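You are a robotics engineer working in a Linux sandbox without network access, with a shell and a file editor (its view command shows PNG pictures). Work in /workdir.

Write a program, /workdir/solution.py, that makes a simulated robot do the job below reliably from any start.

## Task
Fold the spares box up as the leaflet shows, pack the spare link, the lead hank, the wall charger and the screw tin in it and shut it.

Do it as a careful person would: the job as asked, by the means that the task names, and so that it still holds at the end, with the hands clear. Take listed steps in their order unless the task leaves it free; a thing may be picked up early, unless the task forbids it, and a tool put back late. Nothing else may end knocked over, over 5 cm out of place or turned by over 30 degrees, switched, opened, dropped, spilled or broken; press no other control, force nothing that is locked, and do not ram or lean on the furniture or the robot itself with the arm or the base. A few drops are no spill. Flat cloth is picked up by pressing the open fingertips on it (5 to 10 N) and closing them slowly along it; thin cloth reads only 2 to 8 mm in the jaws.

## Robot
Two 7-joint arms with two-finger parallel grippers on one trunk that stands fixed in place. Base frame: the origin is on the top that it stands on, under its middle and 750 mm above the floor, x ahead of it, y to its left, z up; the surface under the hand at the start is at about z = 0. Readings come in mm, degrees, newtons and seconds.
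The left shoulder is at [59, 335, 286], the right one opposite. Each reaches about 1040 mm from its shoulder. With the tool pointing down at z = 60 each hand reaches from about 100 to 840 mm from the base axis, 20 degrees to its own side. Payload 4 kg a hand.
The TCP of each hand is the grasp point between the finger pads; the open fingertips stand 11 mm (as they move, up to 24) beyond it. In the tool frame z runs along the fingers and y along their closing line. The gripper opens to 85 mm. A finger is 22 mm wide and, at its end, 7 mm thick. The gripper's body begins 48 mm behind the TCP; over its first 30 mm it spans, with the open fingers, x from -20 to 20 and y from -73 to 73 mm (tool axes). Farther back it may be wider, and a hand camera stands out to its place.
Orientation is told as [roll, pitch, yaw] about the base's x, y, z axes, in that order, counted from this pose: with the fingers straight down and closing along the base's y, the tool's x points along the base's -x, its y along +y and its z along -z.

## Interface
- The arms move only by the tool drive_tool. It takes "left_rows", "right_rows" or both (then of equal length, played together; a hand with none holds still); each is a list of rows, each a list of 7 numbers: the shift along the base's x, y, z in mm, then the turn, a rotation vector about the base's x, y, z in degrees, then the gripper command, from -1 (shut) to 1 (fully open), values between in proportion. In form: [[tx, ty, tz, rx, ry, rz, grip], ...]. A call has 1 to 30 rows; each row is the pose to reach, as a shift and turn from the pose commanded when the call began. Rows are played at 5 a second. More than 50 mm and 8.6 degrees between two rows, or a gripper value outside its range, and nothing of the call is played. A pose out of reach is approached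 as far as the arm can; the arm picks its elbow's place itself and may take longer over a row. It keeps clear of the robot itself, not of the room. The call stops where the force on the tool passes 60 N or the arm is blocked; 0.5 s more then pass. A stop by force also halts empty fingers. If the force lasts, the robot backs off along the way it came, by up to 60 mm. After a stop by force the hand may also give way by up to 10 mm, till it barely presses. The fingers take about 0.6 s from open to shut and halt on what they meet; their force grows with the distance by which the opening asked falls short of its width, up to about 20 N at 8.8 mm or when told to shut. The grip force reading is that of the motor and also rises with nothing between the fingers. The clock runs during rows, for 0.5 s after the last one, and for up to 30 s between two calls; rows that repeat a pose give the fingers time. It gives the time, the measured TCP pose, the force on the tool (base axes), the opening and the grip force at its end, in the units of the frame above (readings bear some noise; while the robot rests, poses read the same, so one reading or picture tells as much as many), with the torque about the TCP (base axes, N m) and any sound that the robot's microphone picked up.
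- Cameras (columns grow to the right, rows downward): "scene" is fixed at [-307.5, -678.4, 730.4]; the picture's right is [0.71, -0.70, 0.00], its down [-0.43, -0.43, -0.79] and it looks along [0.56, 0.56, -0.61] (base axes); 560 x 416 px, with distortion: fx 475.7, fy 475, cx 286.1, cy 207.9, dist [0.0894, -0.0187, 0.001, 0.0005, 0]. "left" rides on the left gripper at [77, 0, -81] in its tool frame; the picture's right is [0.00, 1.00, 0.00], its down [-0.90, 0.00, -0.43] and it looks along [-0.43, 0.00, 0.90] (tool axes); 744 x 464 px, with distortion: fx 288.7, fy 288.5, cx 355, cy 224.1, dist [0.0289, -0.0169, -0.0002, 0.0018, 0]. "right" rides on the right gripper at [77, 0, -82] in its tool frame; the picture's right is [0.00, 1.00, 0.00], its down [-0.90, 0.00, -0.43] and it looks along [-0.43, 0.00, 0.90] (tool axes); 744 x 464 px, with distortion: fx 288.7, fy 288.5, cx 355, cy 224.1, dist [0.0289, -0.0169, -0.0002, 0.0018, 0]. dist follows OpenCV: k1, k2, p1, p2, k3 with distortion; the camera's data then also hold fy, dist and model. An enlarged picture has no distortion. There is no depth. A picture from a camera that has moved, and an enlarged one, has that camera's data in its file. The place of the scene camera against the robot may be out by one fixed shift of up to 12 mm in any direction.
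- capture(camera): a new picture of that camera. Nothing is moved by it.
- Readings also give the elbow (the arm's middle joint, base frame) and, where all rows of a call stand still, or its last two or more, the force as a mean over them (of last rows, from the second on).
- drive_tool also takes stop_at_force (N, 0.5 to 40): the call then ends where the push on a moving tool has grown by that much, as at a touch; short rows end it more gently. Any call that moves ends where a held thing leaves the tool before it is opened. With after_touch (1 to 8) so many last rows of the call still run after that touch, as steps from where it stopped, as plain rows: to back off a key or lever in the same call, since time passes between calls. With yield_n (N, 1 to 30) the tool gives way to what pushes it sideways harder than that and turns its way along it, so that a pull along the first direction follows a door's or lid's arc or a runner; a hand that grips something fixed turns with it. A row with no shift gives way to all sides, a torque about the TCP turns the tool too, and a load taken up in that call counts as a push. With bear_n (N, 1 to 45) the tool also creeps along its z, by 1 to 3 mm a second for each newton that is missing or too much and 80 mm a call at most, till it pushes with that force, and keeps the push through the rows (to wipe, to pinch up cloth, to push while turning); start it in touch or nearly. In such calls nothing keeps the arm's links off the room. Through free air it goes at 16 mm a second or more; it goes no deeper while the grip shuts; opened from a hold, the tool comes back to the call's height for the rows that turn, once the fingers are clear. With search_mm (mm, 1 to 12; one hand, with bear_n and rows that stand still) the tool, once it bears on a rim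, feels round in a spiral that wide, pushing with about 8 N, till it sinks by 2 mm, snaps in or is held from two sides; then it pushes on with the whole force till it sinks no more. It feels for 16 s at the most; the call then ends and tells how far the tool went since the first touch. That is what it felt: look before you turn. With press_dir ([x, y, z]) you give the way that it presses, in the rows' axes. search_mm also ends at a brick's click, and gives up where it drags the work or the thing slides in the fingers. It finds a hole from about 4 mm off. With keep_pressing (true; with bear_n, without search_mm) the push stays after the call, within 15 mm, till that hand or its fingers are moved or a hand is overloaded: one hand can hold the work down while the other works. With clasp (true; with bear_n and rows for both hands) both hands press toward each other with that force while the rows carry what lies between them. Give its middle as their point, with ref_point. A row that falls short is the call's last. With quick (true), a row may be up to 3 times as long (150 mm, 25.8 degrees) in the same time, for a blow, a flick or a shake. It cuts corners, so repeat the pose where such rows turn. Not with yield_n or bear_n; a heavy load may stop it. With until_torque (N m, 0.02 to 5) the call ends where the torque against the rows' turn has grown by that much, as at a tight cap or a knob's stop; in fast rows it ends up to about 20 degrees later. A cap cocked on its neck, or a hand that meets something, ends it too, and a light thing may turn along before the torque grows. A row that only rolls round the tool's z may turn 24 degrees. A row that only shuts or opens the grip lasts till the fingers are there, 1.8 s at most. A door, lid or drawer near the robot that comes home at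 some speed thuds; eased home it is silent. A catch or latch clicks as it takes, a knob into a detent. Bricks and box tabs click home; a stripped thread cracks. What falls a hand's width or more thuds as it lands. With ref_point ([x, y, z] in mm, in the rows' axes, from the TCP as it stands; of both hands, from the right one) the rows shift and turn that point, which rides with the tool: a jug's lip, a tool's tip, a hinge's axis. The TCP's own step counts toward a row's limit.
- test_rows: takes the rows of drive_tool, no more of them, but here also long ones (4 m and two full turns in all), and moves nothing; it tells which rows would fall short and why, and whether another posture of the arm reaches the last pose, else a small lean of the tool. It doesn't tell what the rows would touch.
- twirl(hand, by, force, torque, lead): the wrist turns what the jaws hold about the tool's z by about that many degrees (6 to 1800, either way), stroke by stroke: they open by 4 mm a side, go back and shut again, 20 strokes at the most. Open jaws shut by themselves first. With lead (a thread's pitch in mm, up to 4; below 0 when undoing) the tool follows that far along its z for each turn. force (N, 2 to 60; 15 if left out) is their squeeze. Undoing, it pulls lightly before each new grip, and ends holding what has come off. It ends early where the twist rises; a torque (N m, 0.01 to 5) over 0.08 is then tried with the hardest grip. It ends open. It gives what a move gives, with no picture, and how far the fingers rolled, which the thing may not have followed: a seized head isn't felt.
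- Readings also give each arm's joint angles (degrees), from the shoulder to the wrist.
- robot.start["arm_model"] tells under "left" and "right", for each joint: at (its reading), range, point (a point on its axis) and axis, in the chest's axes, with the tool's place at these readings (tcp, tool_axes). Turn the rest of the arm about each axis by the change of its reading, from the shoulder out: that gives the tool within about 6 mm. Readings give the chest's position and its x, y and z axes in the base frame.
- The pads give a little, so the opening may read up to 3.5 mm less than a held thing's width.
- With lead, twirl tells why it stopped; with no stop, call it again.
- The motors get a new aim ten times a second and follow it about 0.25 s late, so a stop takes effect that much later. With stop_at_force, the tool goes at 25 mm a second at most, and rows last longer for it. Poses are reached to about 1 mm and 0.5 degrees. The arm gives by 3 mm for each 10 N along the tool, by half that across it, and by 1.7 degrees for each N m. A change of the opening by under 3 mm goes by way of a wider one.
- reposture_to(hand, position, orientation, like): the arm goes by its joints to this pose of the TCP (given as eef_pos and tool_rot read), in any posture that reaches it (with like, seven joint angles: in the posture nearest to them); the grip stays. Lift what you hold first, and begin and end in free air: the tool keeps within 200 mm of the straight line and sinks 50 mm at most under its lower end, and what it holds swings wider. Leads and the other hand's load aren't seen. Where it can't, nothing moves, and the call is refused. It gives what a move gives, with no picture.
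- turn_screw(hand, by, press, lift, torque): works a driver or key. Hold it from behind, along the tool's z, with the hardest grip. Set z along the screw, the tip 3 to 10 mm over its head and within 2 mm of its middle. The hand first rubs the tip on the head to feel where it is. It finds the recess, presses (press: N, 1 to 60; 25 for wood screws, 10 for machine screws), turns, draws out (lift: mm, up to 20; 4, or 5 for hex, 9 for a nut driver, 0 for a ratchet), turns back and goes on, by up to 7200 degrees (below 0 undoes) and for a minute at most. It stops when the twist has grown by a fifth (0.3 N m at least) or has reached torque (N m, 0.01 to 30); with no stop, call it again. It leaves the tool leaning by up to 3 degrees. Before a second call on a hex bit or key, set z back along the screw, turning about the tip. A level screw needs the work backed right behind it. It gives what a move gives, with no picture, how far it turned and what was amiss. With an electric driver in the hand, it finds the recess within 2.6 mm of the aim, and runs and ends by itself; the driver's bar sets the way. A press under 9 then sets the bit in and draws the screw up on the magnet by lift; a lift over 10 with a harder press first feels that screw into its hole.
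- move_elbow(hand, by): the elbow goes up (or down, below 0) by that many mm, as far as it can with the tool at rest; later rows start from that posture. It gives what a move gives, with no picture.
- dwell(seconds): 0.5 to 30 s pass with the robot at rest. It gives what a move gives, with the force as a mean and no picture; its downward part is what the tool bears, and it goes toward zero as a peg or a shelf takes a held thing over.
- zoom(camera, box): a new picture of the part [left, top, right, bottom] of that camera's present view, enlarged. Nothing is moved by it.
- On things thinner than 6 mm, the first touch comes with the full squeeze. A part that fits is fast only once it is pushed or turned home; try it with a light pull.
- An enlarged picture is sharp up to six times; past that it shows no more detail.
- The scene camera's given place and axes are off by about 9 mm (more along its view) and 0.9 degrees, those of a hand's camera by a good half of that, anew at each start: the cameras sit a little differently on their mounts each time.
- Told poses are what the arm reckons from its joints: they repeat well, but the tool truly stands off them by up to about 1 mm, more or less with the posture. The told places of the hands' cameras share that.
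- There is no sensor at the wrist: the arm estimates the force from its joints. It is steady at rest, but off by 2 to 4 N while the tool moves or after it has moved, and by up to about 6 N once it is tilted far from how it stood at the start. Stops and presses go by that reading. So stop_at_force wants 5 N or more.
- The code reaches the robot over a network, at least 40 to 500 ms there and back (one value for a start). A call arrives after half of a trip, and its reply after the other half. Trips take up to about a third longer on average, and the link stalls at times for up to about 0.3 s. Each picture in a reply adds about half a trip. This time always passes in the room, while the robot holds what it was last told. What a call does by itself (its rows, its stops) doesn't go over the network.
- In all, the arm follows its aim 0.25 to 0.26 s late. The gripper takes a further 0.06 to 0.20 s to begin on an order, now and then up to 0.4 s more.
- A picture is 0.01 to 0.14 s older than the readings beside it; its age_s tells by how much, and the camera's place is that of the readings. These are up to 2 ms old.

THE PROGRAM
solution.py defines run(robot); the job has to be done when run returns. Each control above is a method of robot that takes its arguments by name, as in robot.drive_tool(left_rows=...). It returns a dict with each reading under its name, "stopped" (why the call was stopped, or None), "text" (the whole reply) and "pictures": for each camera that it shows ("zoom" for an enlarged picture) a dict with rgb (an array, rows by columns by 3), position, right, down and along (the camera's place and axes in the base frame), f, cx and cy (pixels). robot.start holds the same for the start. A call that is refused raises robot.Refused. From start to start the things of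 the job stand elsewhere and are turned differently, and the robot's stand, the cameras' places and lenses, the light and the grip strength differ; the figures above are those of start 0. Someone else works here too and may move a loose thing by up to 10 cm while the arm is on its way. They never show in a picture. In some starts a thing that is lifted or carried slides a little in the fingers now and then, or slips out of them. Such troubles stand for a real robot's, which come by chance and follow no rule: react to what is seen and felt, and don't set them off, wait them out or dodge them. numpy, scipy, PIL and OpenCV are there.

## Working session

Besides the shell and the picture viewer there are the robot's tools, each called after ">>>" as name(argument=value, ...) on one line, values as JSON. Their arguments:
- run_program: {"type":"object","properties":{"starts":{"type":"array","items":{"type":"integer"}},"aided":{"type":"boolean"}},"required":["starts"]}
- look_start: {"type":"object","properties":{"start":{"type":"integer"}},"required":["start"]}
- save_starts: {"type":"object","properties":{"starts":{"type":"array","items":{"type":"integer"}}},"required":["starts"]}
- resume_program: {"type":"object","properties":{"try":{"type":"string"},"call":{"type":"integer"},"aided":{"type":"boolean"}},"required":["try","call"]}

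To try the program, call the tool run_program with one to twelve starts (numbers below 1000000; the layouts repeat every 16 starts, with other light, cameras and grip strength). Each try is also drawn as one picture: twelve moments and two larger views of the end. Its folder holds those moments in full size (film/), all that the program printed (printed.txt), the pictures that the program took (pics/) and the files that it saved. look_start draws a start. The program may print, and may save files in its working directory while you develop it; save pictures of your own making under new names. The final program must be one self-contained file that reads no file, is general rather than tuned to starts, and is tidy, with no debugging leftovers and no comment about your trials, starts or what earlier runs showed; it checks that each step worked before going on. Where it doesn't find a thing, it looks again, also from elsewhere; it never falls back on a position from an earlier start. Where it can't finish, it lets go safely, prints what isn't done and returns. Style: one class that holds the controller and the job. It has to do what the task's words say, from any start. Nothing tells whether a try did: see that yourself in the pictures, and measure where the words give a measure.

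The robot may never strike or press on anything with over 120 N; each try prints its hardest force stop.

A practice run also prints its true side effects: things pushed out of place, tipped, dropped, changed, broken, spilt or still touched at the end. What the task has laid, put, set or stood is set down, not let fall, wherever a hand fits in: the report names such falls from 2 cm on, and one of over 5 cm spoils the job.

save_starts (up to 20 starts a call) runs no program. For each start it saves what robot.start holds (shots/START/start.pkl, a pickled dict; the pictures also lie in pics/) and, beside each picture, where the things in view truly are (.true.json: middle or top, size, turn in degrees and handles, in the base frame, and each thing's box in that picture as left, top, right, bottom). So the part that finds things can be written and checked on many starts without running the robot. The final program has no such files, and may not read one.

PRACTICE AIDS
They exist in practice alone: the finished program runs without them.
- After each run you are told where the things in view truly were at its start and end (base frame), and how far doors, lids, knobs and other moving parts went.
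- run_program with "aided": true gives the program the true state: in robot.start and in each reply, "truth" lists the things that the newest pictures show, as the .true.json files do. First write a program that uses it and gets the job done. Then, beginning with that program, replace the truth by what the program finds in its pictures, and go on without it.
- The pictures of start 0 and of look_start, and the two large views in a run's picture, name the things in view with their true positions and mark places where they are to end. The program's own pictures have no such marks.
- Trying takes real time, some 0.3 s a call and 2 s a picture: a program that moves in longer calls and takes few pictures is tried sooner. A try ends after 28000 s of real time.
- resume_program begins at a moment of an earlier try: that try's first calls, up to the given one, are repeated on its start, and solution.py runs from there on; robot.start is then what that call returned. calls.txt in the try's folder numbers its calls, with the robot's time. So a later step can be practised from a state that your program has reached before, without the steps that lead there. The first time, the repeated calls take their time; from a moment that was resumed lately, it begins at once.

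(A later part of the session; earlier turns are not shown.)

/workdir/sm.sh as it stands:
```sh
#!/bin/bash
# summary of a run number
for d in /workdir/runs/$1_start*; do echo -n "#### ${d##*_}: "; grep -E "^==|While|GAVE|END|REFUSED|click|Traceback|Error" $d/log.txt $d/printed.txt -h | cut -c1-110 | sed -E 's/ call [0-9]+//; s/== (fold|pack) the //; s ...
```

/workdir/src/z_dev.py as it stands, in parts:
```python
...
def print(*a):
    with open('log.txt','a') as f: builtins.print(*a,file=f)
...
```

>>> run_program(starts=[0,1,3,4,6,10,14], aided=true)

```text
start 0: the program ran to its end; ended at 1159 s after 452 calls; force stops 0; side effects: none; picture: runs/066_start0/film.png
truly, at the start (base frame, mm): spares box middle [169.0, -8.0, 2.0], turned -86.0 degrees; spare link middle [83.0, 185.0, 8.0], turned 21.0 degrees; spares box inside top [171.0, -8.0, 3.0], turned -86.0 degrees; lead hank middle [213.0, 215.0, 11.0], turned -23.0 degrees; wall charger middle [30.0, -215.0, 11.0], turned -66.0 degrees; box leaflet middle [352.0, -424.0, 133.0], turned -91.0 degrees; spares box right lid wing middle [344.0, -103.0, 2.0], turned to 0.0 degrees (shut 90.0, open 0.0); spares box left lid wing middle [331.0, 109.0, 2.0], turned to 0.0 degrees (shut 90.0, open 0.0); spares box right back ear middle [261.0, -118.0, 2.0], turned to 0.0 degrees (shut 90.0, open 0.0); spares box lid flap middle [411.0, 7.0, 2.0], turned to 0.0 degrees (shut 90.0, open 0.0); spares box lid middle [335.0, 3.0, 2.0], turned to -0.0 degrees (shut 90.0, open 0.0); spares box left back ear middle [246.0, 113.0, 2.0], turned to 0.0 degrees (shut 90.0, open 0.0); spares box right side middle [176.0, -123.0, 2.0], turned to 0.0 degrees (shut 90.0, open 0.0); spares box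 back wall middle [255.0, -2.0, 2.0], turned to -0.0 degrees (shut 90.0, open 0.0); spares box left side middle [162.0, 107.0, 2.0], turned to 0.0 degrees (shut 90.0, open 0.0); spares box right front ear middle [90.0, -129.0, 2.0], turned to 0.0 degrees (shut 90.0, open 0.0)
truly, at the end (base frame, mm): spares box middle [154.0, 25.0, 2.0], turned -87.0 degrees; spare link middle [190.0, 2.0, 11.0], turned 93.0 degrees; spares box inside top [155.0, 25.0, 3.0], turned -87.0 degrees; lead hank middle [151.0, 78.0, 14.0], turned 3.0 degrees; wall charger middle [143.0, -28.0, 14.0], turned -87.0 degrees; screw tin middle [139.0, 28.0, 12.0], turned -26.0 degrees; spares box lid flap middle [197.0, 28.0, 145.0], turned to 92.1 degrees (shut 90.0, open 0.0); spares box left lid wing middle [208.0, 120.0, 89.0], turned to 92.0 degrees (shut 90.0, open 0.0); spares box right lid wing middle [219.0, -63.0, 89.0], turned to 91.5 degrees (shut 90.0, open 0.0); spares box lid middle [227.0, 30.0, 90.0], turned to 54.8 degrees (shut 90.0, open 0.0); spares box left back ear middle [213.0, 104.0, 20.0], turned to 89.0 degrees (shut 90.0, open 0.0); spares box left side middle [148.0, 122.0, 21.0], turned to 90.6 degrees (shut 90.0, open 0.0); spares box right side middle [159.0, -71.0, 21.0], turned to 90.6 degrees (shut 90.0, open 0.0); spares box right back ear middle [222.0, -45.0, 20.0], turned to 89.0 degrees (shut 90.0, open 0.0); spares box back wall middle [232.0, 30.0, 16.0], turned to 51.0 degrees (shut 90.0, open 0.0); spares box wall top middle [90.0, 22.0, 40.0], turned to 87.0 degrees (shut 90.0, open 0.0)
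truly, parts that move: spares box right lid wing turns from 90 (shut) to 0 (open) degrees: 0 at the start, 0 to 172 on the way, 91.5 at the end; spares box left lid wing turns from 90 (shut) to 0 (open) degrees: 0 at the start, 0 to 172 on the way, 92 at the end; spares box right back ear turns from 90 (shut) to 0 (open) degrees: 0 at the start, -77.3 to 172 on the way, 89 at the end; spares box lid flap turns from 90 (shut) to 0 (open) degrees: 0 at the start, 0 to 172 on the way, 92.1 at the end; spares box lid turns from 90 (shut) to 0 (open) degrees: -0 at the start, -0.2 to 94.8 on the way, 54.8 at the end; spares box left back ear turns from 90 (shut) to 0 (open) degrees: 0 at the start, -49.2 to 172 on the way, 89 at the end; spares box right side turns from 90 (shut) to 0 (open) degrees: 0 at the start, 0 to 160.4 on the way, 90.6 at the end; spares box back wall turns from 90 (shut) to 0 (open) degrees: -0 at the start, -0.2 to 90.7 on the way, 51 at the end

start 1: the program ran to its end; ended at 1003 s after 498 calls; force stops 0; side effects: none; picture: runs/066_start1/film.png
truly, at the start (base frame, mm): spares box middle [194.0, 44.0, 2.0], turned -90.0 degrees; spare link middle [9.0, 217.0, 8.0], turned 17.0 degrees; spares box inside top [196.0, 44.0, 3.0], turned -90.0 degrees; lead hank middle [254.0, 259.0, 11.0], turned 26.0 degrees; wall charger middle [68.0, -147.0, 11.0], turned -50.0 degrees; screw tin middle [149.0, -161.0, 9.0], turned -74.0 degrees; spares box right lid wing middle [363.0, -63.0, 2.0], turned to 0.0 degrees (shut 90.0, open 0.0); spares box lid middle [361.0, 43.0, 2.0], turned to -0.0 degrees (shut 90.0, open 0.0); spares box lid flap middle [437.0, 43.0, 2.0], turned to 0.0 degrees (shut 90.0, open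 0.0); spares box right back ear middle [279.0, -71.0, 2.0], turned to 0.0 degrees (shut 90.0, open 0.0); spares box back wall middle [280.0, 44.0, 2.0], turned to -0.0 degrees (shut 90.0, open 0.0); spares box left lid wing middle [364.0, 149.0, 2.0], turned to 0.0 degrees (shut 90.0, open 0.0); spares box right side middle [194.0, -71.0, 2.0], turned to 0.0 degrees (shut 90.0, open 0.0); spares box left back ear middle [280.0, 159.0, 2.0], turned to 0.0 degrees (shut 90.0, open 0.0); box leaflet middle [340.0, -305.0, 133.0], turned -92.0 degrees; spares box left side middle [195.0, 160.0, 2.0], turned to 0.0 degrees (shut 90.0, open 0.0)
truly, at the end (base frame, mm): spares box middle [173.0, 78.0, 2.0], turned -81.0 degrees; spare link middle [210.0, 66.0, 11.0], turned -80.0 degrees; spares box inside top [175.0, 78.0, 3.0], turned -81.0 degrees; lead hank middle [167.0, 131.0, 14.0], turned 13.0 degrees; wall charger middle [169.0, 24.0, 14.0], turned -81.0 degrees; screw tin middle [161.0, 78.0, 12.0], turned -81.0 degrees; spares box lid flap middle [222.0, 85.0, 147.0], turned to 90.1 degrees (shut 90.0, open 0.0); spares box left lid wing middle [222.0, 178.0, 90.0], turned to 90.1 degrees (shut 90.0, open 0.0); spares box lid middle [250.0, 89.0, 91.0], turned to 53.1 degrees (shut 90.0, open 0.0); box leaflet middle [340.0, -305.0, 133.0], turned -92.0 degrees; spares box right lid wing middle [249.0, -4.0, 90.0], turned to 89.9 degrees (shut 90.0, open 0.0); spares box left back ear middle [225.0, 161.0, 20.0], turned to 89.0 degrees (shut 90.0, open 0.0); spares box left side middle [159.0, 173.0, 21.0], turned to 90.6 degrees (shut 90.0, open 0.0); spares box wall top middle [110.0, 68.0, 40.0], turned to 86.0 degrees (shut 90.0, open 0.0); spares box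 back wall middle [251.0, 90.0, 16.0], turned to 49.7 degrees (shut 90.0, open 0.0); spares box inner wall middle [114.0, 69.0, 21.0], turned to 92.9 degrees (shut 90.0, open 0.0)
truly, parts that move: spares box right lid wing turns from 90 (shut) to 0 (open) degrees: 0 at the start, 0 to 172 on the way, 89.9 at the end; spares box lid turns from 90 (shut) to 0 (open) degrees: -0 at the start, -0.1 to 94.2 on the way, 53.1 at the end; spares box lid flap turns from 90 (shut) to 0 (open) degrees: 0 at the start, 0 to 172 on the way, 90.1 at the end; spares box right back ear turns from 90 (shut) to 0 (open) degrees: 0 at the start, -73.5 to 172 on the way, 88.9 at the end; spares box back wall turns from 90 (shut) to 0 (open) degrees: -0 at the start, -0.3 to 90.7 on the way, 49.7 at the end; spares box left lid wing turns from 90 (shut) to 0 (open) degrees: 0 at the start, 0 to 172 on the way, 90.1 at the end; spares box right side turns from 90 (shut) to 0 (open) degrees: 0 at the start, -0.1 to 160.1 on the way, 90.4 at the end; spares box left back ear turns from 90 (shut) to 0 (open) degrees: 0 at the start, -73.6 to 172 on the way, 89 at the end

start 3: the program ran to its end; ended at 957 s after 388 calls; force stops 0; side effects: none; picture: runs/066_start3/film.png
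truly, at the start (base frame, mm): spares box middle [166.0, -21.0, 2.0], turned 86.0 degrees; spare link middle [236.0, -241.0, 8.0], turned 164.0 degrees; spares box inside top [165.0, -21.0, 3.0], turned 86.0 degrees; lead hank middle [43.0, -215.0, 11.0], turned 146.0 degrees; wall charger middle [152.0, 163.0, 11.0], turned 111.0 degrees; screw tin middle [73.0, 227.0, 9.0], turned 84.0 degrees; spares box right front ear middle [262.0, 87.0, 2.0], turned to 0.0 degrees (shut 90.0, open 0.0); spares box inner wall middle [296.0, -31.0, 2.0], turned to 0.0 degrees (shut 90.0, open 0.0); spares box wall top middle [274.0, -30.0, 2.0], turned to -0.0 degrees (shut 90.0, open 0.0); spares box front wall middle [252.0, -28.0, 2.0], turned to -0.0 degrees (shut 90.0, open 0.0); spares box right side middle [175.0, 94.0, 2.0], turned to 0.0 degrees (shut 90.0, open 0.0); spares box left front ear middle [244.0, -143.0, 2.0], turned to 0.0 degrees (shut 90.0, open 0.0); spares box right back ear middle [91.0, 100.0, 2.0], turned to 0.0 degrees (shut 90.0, open 0.0); spares box left side middle [157.0, -136.0, 2.0], turned to 0.0 degrees (shut 90.0, open 0.0); spares box back wall middle [81.0, -14.0, 2.0], turned to -0.0 degrees (shut 90.0, open 0.0)
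truly, at the end (base frame, mm): spares box middle [123.0, 21.0, 2.0], turned -85.0 degrees; spare link middle [160.0, -1.0, 11.0], turned 94.0 degrees; spares box inside top [125.0, 21.0, 3.0], turned -85.0 degrees; lead hank middle [120.0, 74.0, 14.0], turned -176.0 degrees; wall charger middle [115.0, -33.0, 14.0], turned 94.0 degrees; screw tin middle [45.0, 165.0, 9.0], turned 89.0 degrees; spares box left side middle [116.0, 117.0, 21.0], turned to 89.6 degrees (shut 90.0, open 0.0); spares box left front ear middle [54.0, 89.0, 21.0], turned to 89.5 degrees (shut 90.0, open 0.0); spares box left back ear middle [181.0, 100.0, 21.0], turned to 88.7 degrees (shut 90.0, open 0.0); spares box wall top middle [60.0, 16.0, 40.0], turned to 79.4 degrees (shut 90.0, open 0.0); box leaflet middle [-113.0, 340.0, 133.0], turned 94.0 degrees; spares box inner wall middle [64.0, 16.0, 22.0], turned to 99.4 degrees (shut 90.0, open 0.0); spares box front wall middle [57.0, 15.0, 21.0], turned to 89.3 degrees (shut 90.0, open 0.0); spares box left lid wing middle [284.0, 125.0, 16.0], turned to 90.7 degrees (shut 90.0, open 0.0); spares box back wall middle [209.0, 27.0, 2.0], turned to 0.0 degrees (shut 90.0, open 0.0); spares box lid middle [289.0, 34.0, 2.0], turned to 0.1 degrees (shut 90.0, open 0.0)
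truly, parts that move: spares box right front ear turns from 90 (shut) to 0 (open) degrees: 0 at the start, -78.5 to 162.3 on the way, 89.5 at the end; spares box inner wall turns from 90 (shut) to 0 (open) degrees: 0 at the start, 0 to 154.8 on the way, 99.4 at the end; spares box wall top turns from 90 (shut) to 0 (open) degrees: -0 at the start, -1.3 to 81.8 on the way, 79.4 at the end; spares box front wall turns from 90 (shut) to 0 (open) degrees: -0 at the start, -0.3 to 90.8 on the way, 89.3 at the end; spares box right side turns from 90 (shut) to 0 (open) degrees: 0 at the start, 0 to 160.8 on the way, 88.4 at the end; spares box left front ear turns from 90 (shut) to 0 (open) degrees: 0 at the start, -78.7 to 165.8 on the way, 89.5 at the end; spares box right back ear turns from 90 (shut) to 0 (open) degrees: 0 at the start, -78.5 to 172 on the way, 89.4 at the end; spares box left side turns from 90 (shut) to 0 (open) degrees: 0 at the start, 0 to 160.8 on the way, 89.6 at the end

start 4: the program ran to its end; ended at 833 s after 366 calls; force stops 0; side effects: none; picture: runs/066_start4/film.png
truly, at the start (base frame, mm): spares box middle [197.0, -7.0, 2.0], turned -102.0 degrees; spare link middle [16.0, 170.0, 8.0], turned 26.0 degrees; spares box inside top [199.0, -8.0, 3.0], turned -102.0 degrees; lead hank middle [154.0, 215.0, 11.0], turned -15.0 degrees; spares box right lid wing middle [340.0, -146.0, 2.0], turned to 0.0 degrees (shut 90.0, open 0.0); spares box lid flap middle [434.0, -58.0, 2.0], turned to 0.0 degrees (shut 90.0, open 0.0); spares box left lid wing middle [384.0, 61.0, 2.0], turned to 0.0 degrees (shut 90.0, open 0.0); spares box lid middle [360.0, -42.0, 2.0], turned to -0.0 degrees (shut 90.0, open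 0.0); spares box left back ear middle [304.0, 88.0, 2.0], turned to 0.0 degrees (shut 90.0, open 0.0); spares box right back ear middle [256.0, -138.0, 2.0], turned to 0.0 degrees (shut 90.0, open 0.0); box leaflet middle [357.0, -409.0, 133.0], turned -82.0 degrees; spares box back wall middle [281.0, -25.0, 2.0], turned to -0.0 degrees (shut 90.0, open 0.0); spares box left side middle [221.0, 106.0, 2.0], turned to 0.0 degrees (shut 90.0, open 0.0); spares box right side middle [173.0, -120.0, 2.0], turned to 0.0 degrees (shut 90.0, open 0.0); spares box left front ear middle [137.0, 124.0, 2.0], turned to 0.0 degrees (shut 90.0, open 0.0); spares box right front ear middle [88.0, -102.0, 2.0], turned to 0.0 degrees (shut 90.0, open 0.0)
truly, at the end (base frame, mm): spares box middle [153.0, 25.0, 2.0], turned -86.0 degrees; spare link middle [189.0, 1.0, 11.0], turned 94.0 degrees; spares box inside top [155.0, 25.0, 3.0], turned -86.0 degrees; lead hank middle [151.0, 78.0, 14.0], turned 4.0 degrees; wall charger middle [149.0, -293.0, 11.0], turned -128.0 degrees; screw tin middle [186.0, -190.0, 9.0], turned -91.0 degrees; spares box right side middle [159.0, -72.0, 21.0], turned to 89.4 degrees (shut 90.0, open 0.0); spares box right front ear middle [95.0, -53.0, 21.0], turned to 89.5 degrees (shut 90.0, open 0.0); spares box right back ear middle [221.0, -46.0, 21.0], turned to 90.2 degrees (shut 90.0, open 0.0); spares box wall top middle [90.0, 20.0, 40.0], turned to 87.6 degrees (shut 90.0, open 0.0); spares box inner wall middle [93.0, 21.0, 21.0], turned to 91.3 degrees (shut 90.0, open 0.0); spares box front wall middle [86.0, 20.0, 21.0], turned to 89.2 degrees (shut 90.0, open 0.0); spares box right lid wing middle [328.0, -56.0, 16.0], turned to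 91.0 degrees (shut 90.0, open 0.0); spares box back wall middle [239.0, 30.0, 2.0], turned to -0.0 degrees (shut 90.0, open 0.0); box leaflet middle [357.0, -409.0, 133.0], turned -82.0 degrees; spares box left back ear middle [211.0, 104.0, 21.0], turned to 90.1 degrees (shut 90.0, open 0.0)
truly, parts that move: spares box right lid wing turns from 90 (shut) to 0 (open) degrees: 0 at the start, 0 to 172 on the way, 91 at the end; spares box lid flap turns from 90 (shut) to 0 (open) degrees: 0 at the start, 0 to 172 on the way, 90.9 at the end; spares box left lid wing turns from 90 (shut) to 0 (open) degrees: 0 at the start, 0 to 172 on the way, 91.1 at the end; spares box lid turns from 90 (shut) to 0 (open) degrees: -0 at the start, -0.2 to 0.2 on the way, 0.1 at the end; spares box left back ear turns from 90 (shut) to 0 (open) degrees: 0 at the start, -73.2 to 172 on the way, 90.1 at the end; spares box right back ear turns from 90 (shut) to 0 (open) degrees: 0 at the start, -72.6 to 172 on the way, 90.2 at the end; spares box back wall turns from 90 (shut) to 0 (open) degrees: -0 at the start, -0.4 to 0.4 on the way, -0 at the end; spares box left side turns from 90 (shut) to 0 (open) degrees: 0 at the start, 0 to 160.1 on the way, 88.9 at the end

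start 6: the program ran to its end; ended at 1275 s after 595 calls; force stops 0; side effects: none; picture: runs/066_start6/film.png
truly, at the start (base frame, mm): spares box middle [188.0, -25.0, 2.0], turned -79.0 degrees; spare link middle [23.0, 146.0, 8.0], turned 6.0 degrees; spares box inside top [189.0, -24.0, 3.0], turned -79.0 degrees; lead hank middle [211.0, 175.0, 11.0], turned 20.0 degrees; wall charger middle [30.0, -238.0, 11.0], turned -109.0 degrees; screw tin middle [181.0, -270.0, 9.0], turned -112.0 degrees; box leaflet middle [327.0, -409.0, 133.0], turned -91.0 degrees; spares box lid middle [351.0, 6.0, 2.0], turned to -0.0 degrees (shut 90.0, open 0.0); spares box left lid wing middle [334.0, 111.0, 2.0], turned to 0.0 degrees (shut 90.0, open 0.0); spares box lid flap middle [426.0, 20.0, 2.0], turned to 0.0 degrees (shut 90.0, open 0.0); spares box back wall middle [272.0, -9.0, 2.0], turned to -0.0 degrees (shut 90.0, open 0.0); spares box left back ear middle [250.0, 104.0, 2.0], turned to 0.0 degrees (shut 90.0, open 0.0); spares box right back ear middle [293.0, -122.0, 2.0], turned to 0.0 degrees (shut 90.0, open 0.0); spares box right lid wing middle [373.0, -98.0, 2.0], turned to 0.0 degrees (shut 90.0, open 0.0); spares box right side middle [209.0, -138.0, 2.0], turned to 0.0 degrees (shut 90.0, open 0.0); spares box left side middle [166.0, 89.0, 2.0], turned to 0.0 degrees (shut 90.0, open 0.0)
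truly, at the end (base frame, mm): spares box middle [154.0, 26.0, 2.0], turned -86.0 degrees; spare link middle [189.0, 3.0, 11.0], turned -87.0 degrees; spares box inside top [156.0, 26.0, 3.0], turned -86.0 degrees; lead hank middle [153.0, 79.0, 14.0], turned 4.0 degrees; wall charger middle [143.0, -27.0, 14.0], turned -87.0 degrees; screw tin middle [140.0, 28.0, 12.0], turned -117.0 degrees; spares box lid flap middle [199.0, 29.0, 146.0], turned to 90.5 degrees (shut 90.0, open 0.0); spares box left lid wing middle [209.0, 121.0, 89.0], turned to 91.9 degrees (shut 90.0, open 0.0); spares box right lid wing middle [221.0, -62.0, 89.0], turned to 90.5 degrees (shut 90.0, open 0.0); spares box lid middle [229.0, 30.0, 90.0], turned to 54.4 degrees (shut 90.0, open 0.0); spares box left back ear middle [213.0, 104.0, 20.0], turned to 88.9 degrees (shut 90.0, open 0.0); spares box left side middle [148.0, 122.0, 21.0], turned to 90.0 degrees (shut 90.0, open 0.0); spares box right side middle [160.0, -71.0, 21.0], turned to 90.1 degrees (shut 90.0, open 0.0); spares box right back ear middle [222.0, -45.0, 20.0], turned to 88.9 degrees (shut 90.0, open 0.0); box leaflet middle [327.0, -409.0, 133.0], turned -91.0 degrees; spares box back wall middle [233.0, 31.0, 16.0], turned to 50.2 degrees (shut 90.0, open 0.0)
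truly, parts that move: spares box lid turns from 90 (shut) to 0 (open) degrees: -0 at the start, -0.1 to 95.5 on the way, 54.4 at the end; spares box left lid wing turns from 90 (shut) to 0 (open) degrees: 0 at the start, 0 to 172 on the way, 91.9 at the end; spares box lid flap turns from 90 (shut) to 0 (open) degrees: 0 at the start, 0 to 172 on the way, 90.5 at the end; spares box back wall turns from 90 (shut) to 0 (open) degrees: -0 at the start, -0.3 to 90.7 on the way, 50.2 at the end; spares box left back ear turns from 90 (shut) to 0 (open) degrees: 0 at the start, -77.1 to 172 on the way, 88.9 at the end; spares box right back ear turns from 90 (shut) to 0 (open) degrees: 0 at the start, -63 to 172 on the way, 88.9 at the end; spares box right lid wing turns from 90 (shut) to 0 (open) degrees: 0 at the start, 0 to 172 on the way, 90.5 at the end; spares box right side turns from 90 (shut) to 0 (open) degrees: 0 at the start, 0 to 157.1 on the way, 90.1 at the end

start 10: the program ran to its end; ended at 1027 s after 394 calls; force stops 0; side effects: none; picture: runs/066_start10/film.png
truly, at the start (base frame, mm): spares box middle [136.0, -2.0, 2.0], turned 92.0 degrees; spare link middle [177.0, -259.0, 8.0], turned -150.0 degrees; spares box inside top [134.0, -2.0, 3.0], turned 92.0 degrees; lead hank middle [41.0, -251.0, 11.0], turned 178.0 degrees; wall charger middle [218.0, 193.0, 11.0], turned 129.0 degrees; screw tin middle [133.0, 185.0, 9.0], turned 99.0 degrees; spares box inner wall middle [266.0, 2.0, 2.0], turned to 0.0 degrees (shut 90.0, open 0.0); spares box wall top middle [244.0, 1.0, 2.0], turned to -0.0 degrees (shut 90.0, open 0.0); spares box right front ear middle [219.0, 116.0, 2.0], turned to 0.0 degrees (shut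 90.0, open 0.0); spares box front wall middle [222.0, 0.0, 2.0], turned to -0.0 degrees (shut 90.0, open 0.0); spares box left front ear middle [226.0, -115.0, 2.0], turned to 0.0 degrees (shut 90.0, open 0.0); spares box right side middle [133.0, 113.0, 2.0], turned to 0.0 degrees (shut 90.0, open 0.0); spares box left side middle [140.0, -118.0, 2.0], turned to 0.0 degrees (shut 90.0, open 0.0)
truly, at the end (base frame, mm): spares box middle [125.0, 23.0, 2.0], turned -86.0 degrees; spare link middle [162.0, 0.0, 11.0], turned 94.0 degrees; spares box inside top [127.0, 23.0, 3.0], turned -86.0 degrees; lead hank middle [41.0, -251.0, 11.0], turned 178.0 degrees; wall charger middle [250.0, 269.0, 11.0], turned 90.0 degrees; screw tin middle [175.0, 255.0, 9.0], turned 120.0 degrees; spares box right side middle [132.0, -74.0, 21.0], turned to 88.4 degrees (shut 90.0, open 0.0); spares box wall top middle [62.0, 19.0, 40.0], turned to 80.4 degrees (shut 90.0, open 0.0); spares box right back ear middle [194.0, -48.0, 21.0], turned to 89.7 degrees (shut 90.0, open 0.0); spares box front wall middle [59.0, 19.0, 21.0], turned to 89.3 degrees (shut 90.0, open 0.0); spares box inner wall middle [66.0, 19.0, 22.0], turned to 98.4 degrees (shut 90.0, open 0.0); spares box right lid wing middle [300.0, -57.0, 16.0], turned to 91.0 degrees (shut 90.0, open 0.0); spares box back wall middle [211.0, 29.0, 2.0], turned to 0.0 degrees (shut 90.0, open 0.0)
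truly, parts that move: spares box inner wall turns from 90 (shut) to 0 (open) degrees: 0 at the start, 0 to 153.6 on the way, 98.4 at the end; spares box wall top turns from 90 (shut) to 0 (open) degrees: -0 at the start, -0 to 82.8 on the way, 80.4 at the end; spares box right front ear turns from 90 (shut) to 0 (open) degrees: 0 at the start, -76.4 to 155 on the way, 89.5 at the end; spares box front wall turns from 90 (shut) to 0 (open) degrees: -0 at the start, -0.3 to 90.8 on the way, 89.3 at the end; spares box left front ear turns from 90 (shut) to 0 (open) degrees: 0 at the start, -76.3 to 164.3 on the way, 89.5 at the end; spares box right side turns from 90 (shut) to 0 (open) degrees: 0 at the start, 0 to 160.6 on the way, 88.4 at the end; spares box left side turns from 90 (shut) to 0 (open) degrees: 0 at the start, 0 to 160.6 on the way, 89.4 at the end; spares box right back ear turns from 90 (shut) to 0 (open) degrees: 0 at the start, -76.4 to 172 on the way, 89.7 at the end

start 14: the program ran to its end; ended at 1214 s after 488 calls; force stops 0; side effects: none; picture: runs/066_start14/film.png
truly, at the start (base frame, mm): spares box middle [186.0, -5.0, 2.0], turned 84.0 degrees; spares box inside top [185.0, -4.0, 3.0], turned 84.0 degrees; lead hank middle [20.0, -185.0, 11.0], turned -179.0 degrees; wall charger middle [170.0, 177.0, 11.0], turned 86.0 degrees; screw tin middle [118.0, 194.0, 9.0], turned 92.0 degrees; spares box right front ear middle [285.0, 101.0, 2.0], turned to 0.0 degrees (shut 90.0, open 0.0); spares box inner wall middle [316.0, -19.0, 2.0], turned to 0.0 degrees (shut 90.0, open 0.0); spares box wall top middle [294.0, -16.0, 2.0], turned to -0.0 degrees (shut 90.0, open 0.0); spares box front wall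 middle [272.0, -14.0, 2.0], turned to -0.0 degrees (shut 90.0, open 0.0); spares box left front ear middle [260.0, -129.0, 2.0], turned to 0.0 degrees (shut 90.0, open 0.0); spares box right side middle [199.0, 110.0, 2.0], turned to 0.0 degrees (shut 90.0, open 0.0); spares box left side middle [174.0, -120.0, 2.0], turned to 0.0 degrees (shut 90.0, open 0.0)
truly, at the end (base frame, mm): spares box middle [124.0, 20.0, 2.0], turned -86.0 degrees; spare link middle [160.0, -1.0, 11.0], turned 95.0 degrees; spares box inside top [126.0, 20.0, 3.0], turned -86.0 degrees; lead hank middle [122.0, 74.0, 14.0], turned -176.0 degrees; wall charger middle [115.0, -33.0, 14.0], turned 94.0 degrees; screw tin middle [111.0, 22.0, 12.0], turned 155.0 degrees; spares box lid flap middle [173.0, 23.0, 147.0], turned to 90.8 degrees (shut 90.0, open 0.0); spares box left lid wing middle [181.0, 116.0, 90.0], turned to 89.4 degrees (shut 90.0, open 0.0); spares box right lid wing middle [193.0, -67.0, 90.0], turned to 90.7 degrees (shut 90.0, open 0.0); spares box lid middle [201.0, 25.0, 91.0], turned to 52.9 degrees (shut 90.0, open 0.0); spares box left back ear middle [183.0, 99.0, 20.0], turned to 89.0 degrees (shut 90.0, open 0.0); spares box left side middle [118.0, 116.0, 21.0], turned to 90.3 degrees (shut 90.0, open 0.0); spares box right side middle [131.0, -76.0, 21.0], turned to 90.2 degrees (shut 90.0, open 0.0); spares box right back ear middle [193.0, -50.0, 20.0], turned to 88.9 degrees (shut 90.0, open 0.0); spares box back wall middle [203.0, 26.0, 16.0], turned to 50.2 degrees (shut 90.0, open 0.0); spares box wall top middle [61.0, 16.0, 40.0], turned to 81.2 degrees (shut 90.0, open 0.0)
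truly, parts that move: spares box right front ear turns from 90 (shut) to 0 (open) degrees: 0 at the start, -78 to 165.9 on the way, 89.5 at the end; spares box inner wall turns from 90 (shut) to 0 (open) degrees: 0 at the start, 0 to 154.8 on the way, 97.6 at the end; spares box wall top turns from 90 (shut) to 0 (open) degrees: -0 at the start, -1.1 to 83.3 on the way, 81.2 at the end; spares box front wall turns from 90 (shut) to 0 (open) degrees: -0 at the start, -0.3 to 90.8 on the way, 89.3 at the end; spares box left front ear turns from 90 (shut) to 0 (open) degrees: 0 at the start, -76.9 to 165.6 on the way, 89.5 at the end; spares box right side turns from 90 (shut) to 0 (open) degrees: 0 at the start, 0 to 160.6 on the way, 90.2 at the end; spares box left side turns from 90 (shut) to 0 (open) degrees: 0 at the start, 0 to 160.4 on the way, 90.3 at the end; spares box right back ear turns from 90 (shut) to 0 (open) degrees: 0 at the start, -78 to 172 on the way, 88.9 at the end
```

```bash
cd /workdir; ./sm.sh 066; for s in 066_start0; do echo "#### $s"; grep -v swing runs/$s/log.txt | sed -n '/fold the back wall call/,$p' | grep -v -E "^(left_|right_|chest|time|left joints)" | cut -c1-190 | head -60; done; ls runs/066_start0/pics | tail -40 | tr '\n' ' '
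```

```text
#### start0: ......inner wall|front wall|CLICK|..lid flap|spare link|lead hank|wall charger|screw tin|back wall|lid|GAVE UP could not fold the lid|END calls 450 1155.5 |

#### start1: ......inner wall|front wall|CLICK|..lid flap|spare link|lead hank|wall charger|screw tin|back wall|lid|GAVE UP could not fold the lid|END calls 496 1002.6 |

#### start10: ......inner wall|front wall|CLICK|..lid flap|spare link|lead hank|16 REFUSED reposture_to it found no way there; nothing moved|!the left hand has no free way.|6 REFUSED reposture_to it found no way there; nothing moved|GAVE UP the right hand has no free way|END calls 392 1024.4 |

#### start14: ......inner wall|front wall|CLICK|..lid flap|spare link|lead hank|wall charger|!the hand has missed the wall charger.|screw tin|back wall|lid|GAVE UP could not fold the lid|END calls 486 1213.3 |

#### start3: ......inner wall|front wall|CLICK|..lid flap|spare link|lead hank|wall charger|screw tin|!the hand has missed the screw tin.|6 REFUSED reposture_to it found no way there; nothing moved|GAVE UP the left hand has no free way|END calls 386 955.0 |

#### start4: ......inner wall|front wall|CLICK|..lid flap|spare link|lead hank|wall charger|!the hand has missed the wall charger.|6 REFUSED reposture_to it found no way there; nothing moved|GAVE UP the right hand has no free way|END calls 364 830.5 |

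#### start6: ......inner wall|front wall|2 !the inner wall has not rolled over.|CLICK|..lid flap|spare link|lead hank|wall charger|screw tin|back wall|lid|GAVE UP could not fold the lid|END calls 593 1273.9 |

#### 066_start0
== fold the back wall call 368
  cast left start [228.5  55.   66.3  90.   -0.1  -0.   30. ] hold [-64.6 -80.   65.1 270.    0.    0.    0. ] press None box [153.9  26.2   3.7] cpu 1.1
1008 r p(-64,-80,65) e(0,0,6) F(-0,-4,20) w0 g10   >> 
1010 r p(-64,-80,64) e(1,0,11) F(0,-6,31) w0 g10   >> 
1019 l p(228,55,66) e(-1,-0,-0) F(-0,1,1) w30 g0   >> 
1023 l p(229,55,37) e(0,0,0) F(0,1,1) w3 g15   >> flap=90
1028 l p(104,56,178) e(1,1,2) F(6,-0,8) w3 g16   >> BW=56 flap=56 lid=17
1032 l p(196,55,104) e(-1,-0,-0) F(1,-0,2) w3 g15   >> BW=23 flap=89 lid=4
1034 l p(184,55,130) e(0,0,0) F(1,-1,2) w36 g0   >> 
1037 l p(183,55,140) e(-1,-0,-0) F(1,0,0) w0 g17   >> 
1048 r p(-65,-81,140) e(-0,-1,-0) F(0,-1,-1) w0 g14   >>  box[153.8  27.8   3.5]
  seen {'h1': 89.2, 'h2': 86.8, 'h3': 92.1, 'BW': 22.5, 'lid': 3.2, 'flap': 89.0, 'SL': 88.8, 'eLF': 89.5, 'eLB': 91.6, 'WL': 92.1, 'SR': 89.4, 'eRF': 89.5, 'eRB': 90.1, 'WR': 91.6}
== fold the lid call 391
  cast right start [240.2 -55.   42.2   0.    0.    0.    0. ] hold [-68.1  60.   65.1   0.    0.    0.    0. ] press None box [153.9  27.7   3.6] cpu 0.1
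1065 l p(-68,60,65) e(0,0,7) F(0,2,23) w0 g10   >> 
1067 l p(-67,60,65) e(1,0,10) F(1,4,32) w0 g10   >> 
1072 r p(240,-55,42) e(-0,-0,-0) F(1,-2,-0) w0 g15   >> 
1080 r p(4,-55,118) e(-0,0,1) F(1,-2,2) w0 g10   >> BW=92 lid=53
1082 r p(-2,-55,100) e(0,0,0) F(0,-1,2) w0 g10   >> flap=97 lid=65
1085 r p(-6,-55,89) e(-0,0,0) F(1,-0,1) w0 g10   >> flap=101 lid=73
1087 r p(-10,-55,80) e(1,0,1) F(2,0,2) w0 g10   >> lid=79
1089 r p(-17,-55,66) e(-1,-0,0) F(-0,-0,-0) w0 g10   >> BW=89 flap=92 lid=90
1092 r p(-15,-54,61) e(0,1,3) F(-1,-2,6) w0 g10   >> lid=94
1095 r p(-16,-55,90) e(-0,-0,-0) F(0,1,-1) w0 g15   >> lid=91
1097 r p(-15,-54,140) e(0,1,-0) F(-0,-1,-1) w0 g15   >> 
1103 l p(-67,61,140) e(-0,0,0) F(1,1,0) w0 g16   >> BW=51 eLB=89 lid=53
  seen {'h1': 89.2, 'h2': 86.9, 'h3': 92.0, 'BW': 50.7, 'lid': 52.6, 'flap': 92.2, 'SL': 89.5, 'eLF': 89.5, 'eLB': 88.8, 'WL': 92.1, 'SR': 89.4, 'eRF': 89.5, 'eRB': 88.8, 'WR': 91.6}
  cast right start [ 98.7 -55.  141.8   0.    0.    0.    0. ] hold [-68.1  60.   65.1   0.    0.    0.    0. ] press None box [153.6  26.3   3.2] cpu 0.1
1115 l p(-68,60,65) e(0,-0,7) F(0,4,21) w0 g10   >> eRB=89
1117 l p(-67,60,64) e(1,-0,11) F(2,6,33) w0 g10   >> 
1124 r p(6,-55,121) e(0,-0,1) F(-1,-1,2) w0 g10   >> BW=78 eRB=95 lid=67 box[153.6  26.    3.3]
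1126 r p(-3,-56,100) e(-1,-1,0) F(-1,-1,0) w0 g12   >> BW=84 SL=91 eRB=90 lid=74
1129 r p(-6,-55,88) e(-0,-0,-0) F(0,-2,0) w0 g10   >> lid=80
1131 r p(-11,-55,79) e(-0,0,-0) F(2,-2,-1) w0 g10   >> BW=87 lid=84
1133 r p(-16,-55,65) e(-0,-0,0) F(0,-2,0) w0 g11   >> lid=91
1136 r p(-16,-55,61) e(-0,-0,3) F(-1,-3,8) w0 g10   >> lid=95
1139 r p(-15,-54,90) e(0,1,0) F(1,-2,-2) w0 g15   >> lid=83
1141 r p(-15,-55,140) e(-0,-0,0) F(-0,-1,-2) w0 g15   >> 
1151 l p(-68,61,140) e(0,0,-0) F(-0,1,0) w0 g16   >> BW=51 lid=55
  seen {'h1': 89.2, 'h2': 87.0, 'h3': 91.9, 'BW': 51.0, 'lid': 54.8, 'flap': 92.1, 'SL': 90.6, 'eLF': 89.5, 'eLB': 89.0, 'WL': 92.0, 'SR': 90.6, 'eRF': 89.5, 'eRB': 89.0, 'WR': 91.5}
GAVE UP could not fold the lid
END calls 450 1155.5 {'front wall': 89.2, 'wall top': 87.0, 'inner wall': 91.9, 'back wall': 51.0, 'lid': 54.8, 'lid flap': 92.1, 'left side': 90.6, 'left front ear': 89.5, 'left back ear': 
459_scene.json 459_scene.png 461_scene.json 461_scene.png 463_scene.json 463_scene.png 465_scene.json 465_scene.png 470_zoom.json 470_zoom.png 471_zoom.json 471_zoom.png 473_left.json 473_left.png 475_scene.json 475_scene.png 477_scene.json 477_scene.png 480_scene.json 480_scene.png 482_scene.json 482_scene.png 484_scene.json 484_scene.png 486_scene.json 486_scene.png 488_scene.json 488_scene.png 490_scene.json 490_scene.png 492_scene.json 492_scene.png 499_zoom.json 499_zoom.png 500_zoom.json 500_zoom.png 501_scene.json 501_scene.png 502_zoom.json 502_zoom.png 
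```

```bash
cd /workdir; python3 - <<'E'
import cv2,numpy as np
ims=[]
for n in (448,450,453,455,457,459,461,463,465):
    import glob
    f=glob.glob(f'runs/066_start0/pics/{n}_scene.png')
    if f: 
        im=cv2.imread(f[0]); ims.append(cv2.resize(im[110:290,130:350],None,fx=2.2,fy=2.2,interpolation=cv2.INTER_CUBIC))
print(len(ims))
ims=ims[-6:]
while len(ims)%3: ims.append(ims[-1]*0)
cv2.imwrite('/tmp/a.png',np.vstack([np.hstack(ims[i:i+3]) for i in range(0,len(ims),3)]))
E
ls runs/066_start0/pics | grep png | tail -32 | tr '\n' ' '; ls pics | head -50; ls dev
```

```text
8
431_scene.png 433_scene.png 435_scene.png 440_zoom.png 441_zoom.png 443_left.png 445_scene.png 447_scene.png 450_scene.png 453_scene.png 455_scene.png 457_scene.png 459_scene.png 461_scene.png 463_scene.png 465_scene.png 470_zoom.png 471_zoom.png 473_left.png 475_scene.png 477_scene.png 480_scene.png 482_scene.png 484_scene.png 486_scene.png 488_scene.png 490_scene.png 492_scene.png 499_zoom.png 500_zoom.png 501_scene.png 502_zoom.png arm.py
base.py
ctl.py
ctl2.py
e1.py
e10.py
e11.py
e12.py
e13.py
e14.py
e15.py
e2.py
e3.py
e4.py
e5.py
e6.py
e7.py
e8.py
e9.py
ops.py
ops2.py
shots.py
true_local.json
true_pose.json
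```

View /tmp/a.png

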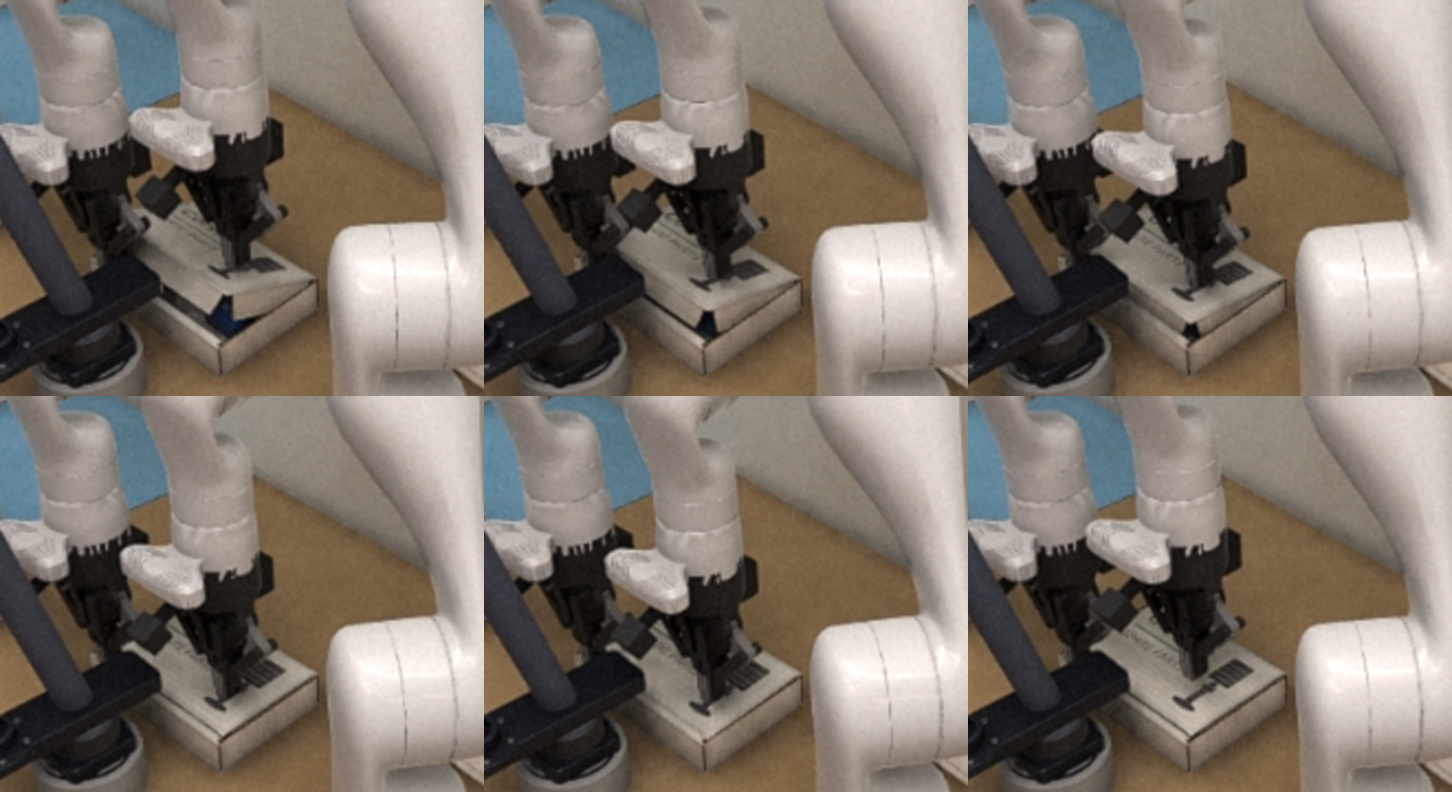

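View /workdir/runs/066_start0/pics/502_zoom.png

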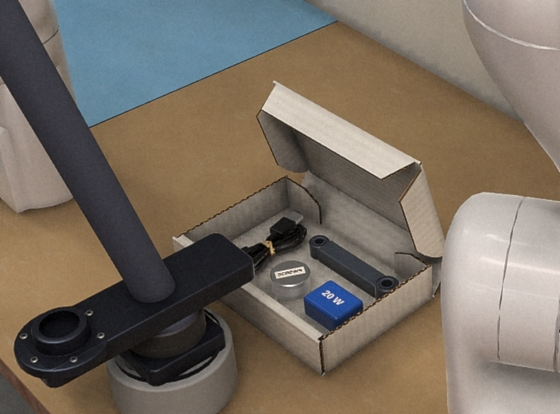

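```bash
cd /workdir; ls runs | head -12 | tr '\n' ' '; for d in runs/00[1-6]*; do echo $d; ls $d/pics 2>/dev/null | grep png | tr '\n' ' ' | cut -c1-400; echo; done; ls /tmp/*.png | head -50
```

```text
002_start2 003_start8 004_start8 005_start9 006_start9 007_start9 008_start9 009_start9 010_start9 011_start9 012_start2 013_start9 runs/002_start2
000_left.png 000_right.png 000_scene.png 

runs/003_start8
000_left.png 000_right.png 000_scene.png 001_scene.png 002_zoom.png 003_zoom.png 004_zoom.png 005_zoom.png 007_right.png 008_left.png 009_zoom.png 010_zoom.png 

runs/004_start8
000_left.png 000_right.png 000_scene.png 002_right.png 003_zoom.png 004_zoom.png 005_zoom.png 006_zoom.png 007_zoom.png 008_zoom.png 009_zoom.png 010_zoom.png 011_zoom.png 012_zoom.png 013_zoom.png 014_zoom.png 018_left.png 019_zoom.png 020_zoom.png 021_zoom.png 022_zoom.png 023_zoom.png 024_zoom.png 

runs/005_start9
000_left.png 000_right.png 000_scene.png 036_right.png 037_zoom.png 040_right.png 041_zoom.png 043_zoom.png 044_scene.png 

runs/006_start9
000_left.png 000_right.png 000_scene.png 026_scene.png 038_scene.png 039_right.png 

/tmp/a.png
/tmp/b.png
/tmp/m.png
/tmp/m0.png
/tmp/m1.png
/tmp/o.png
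```

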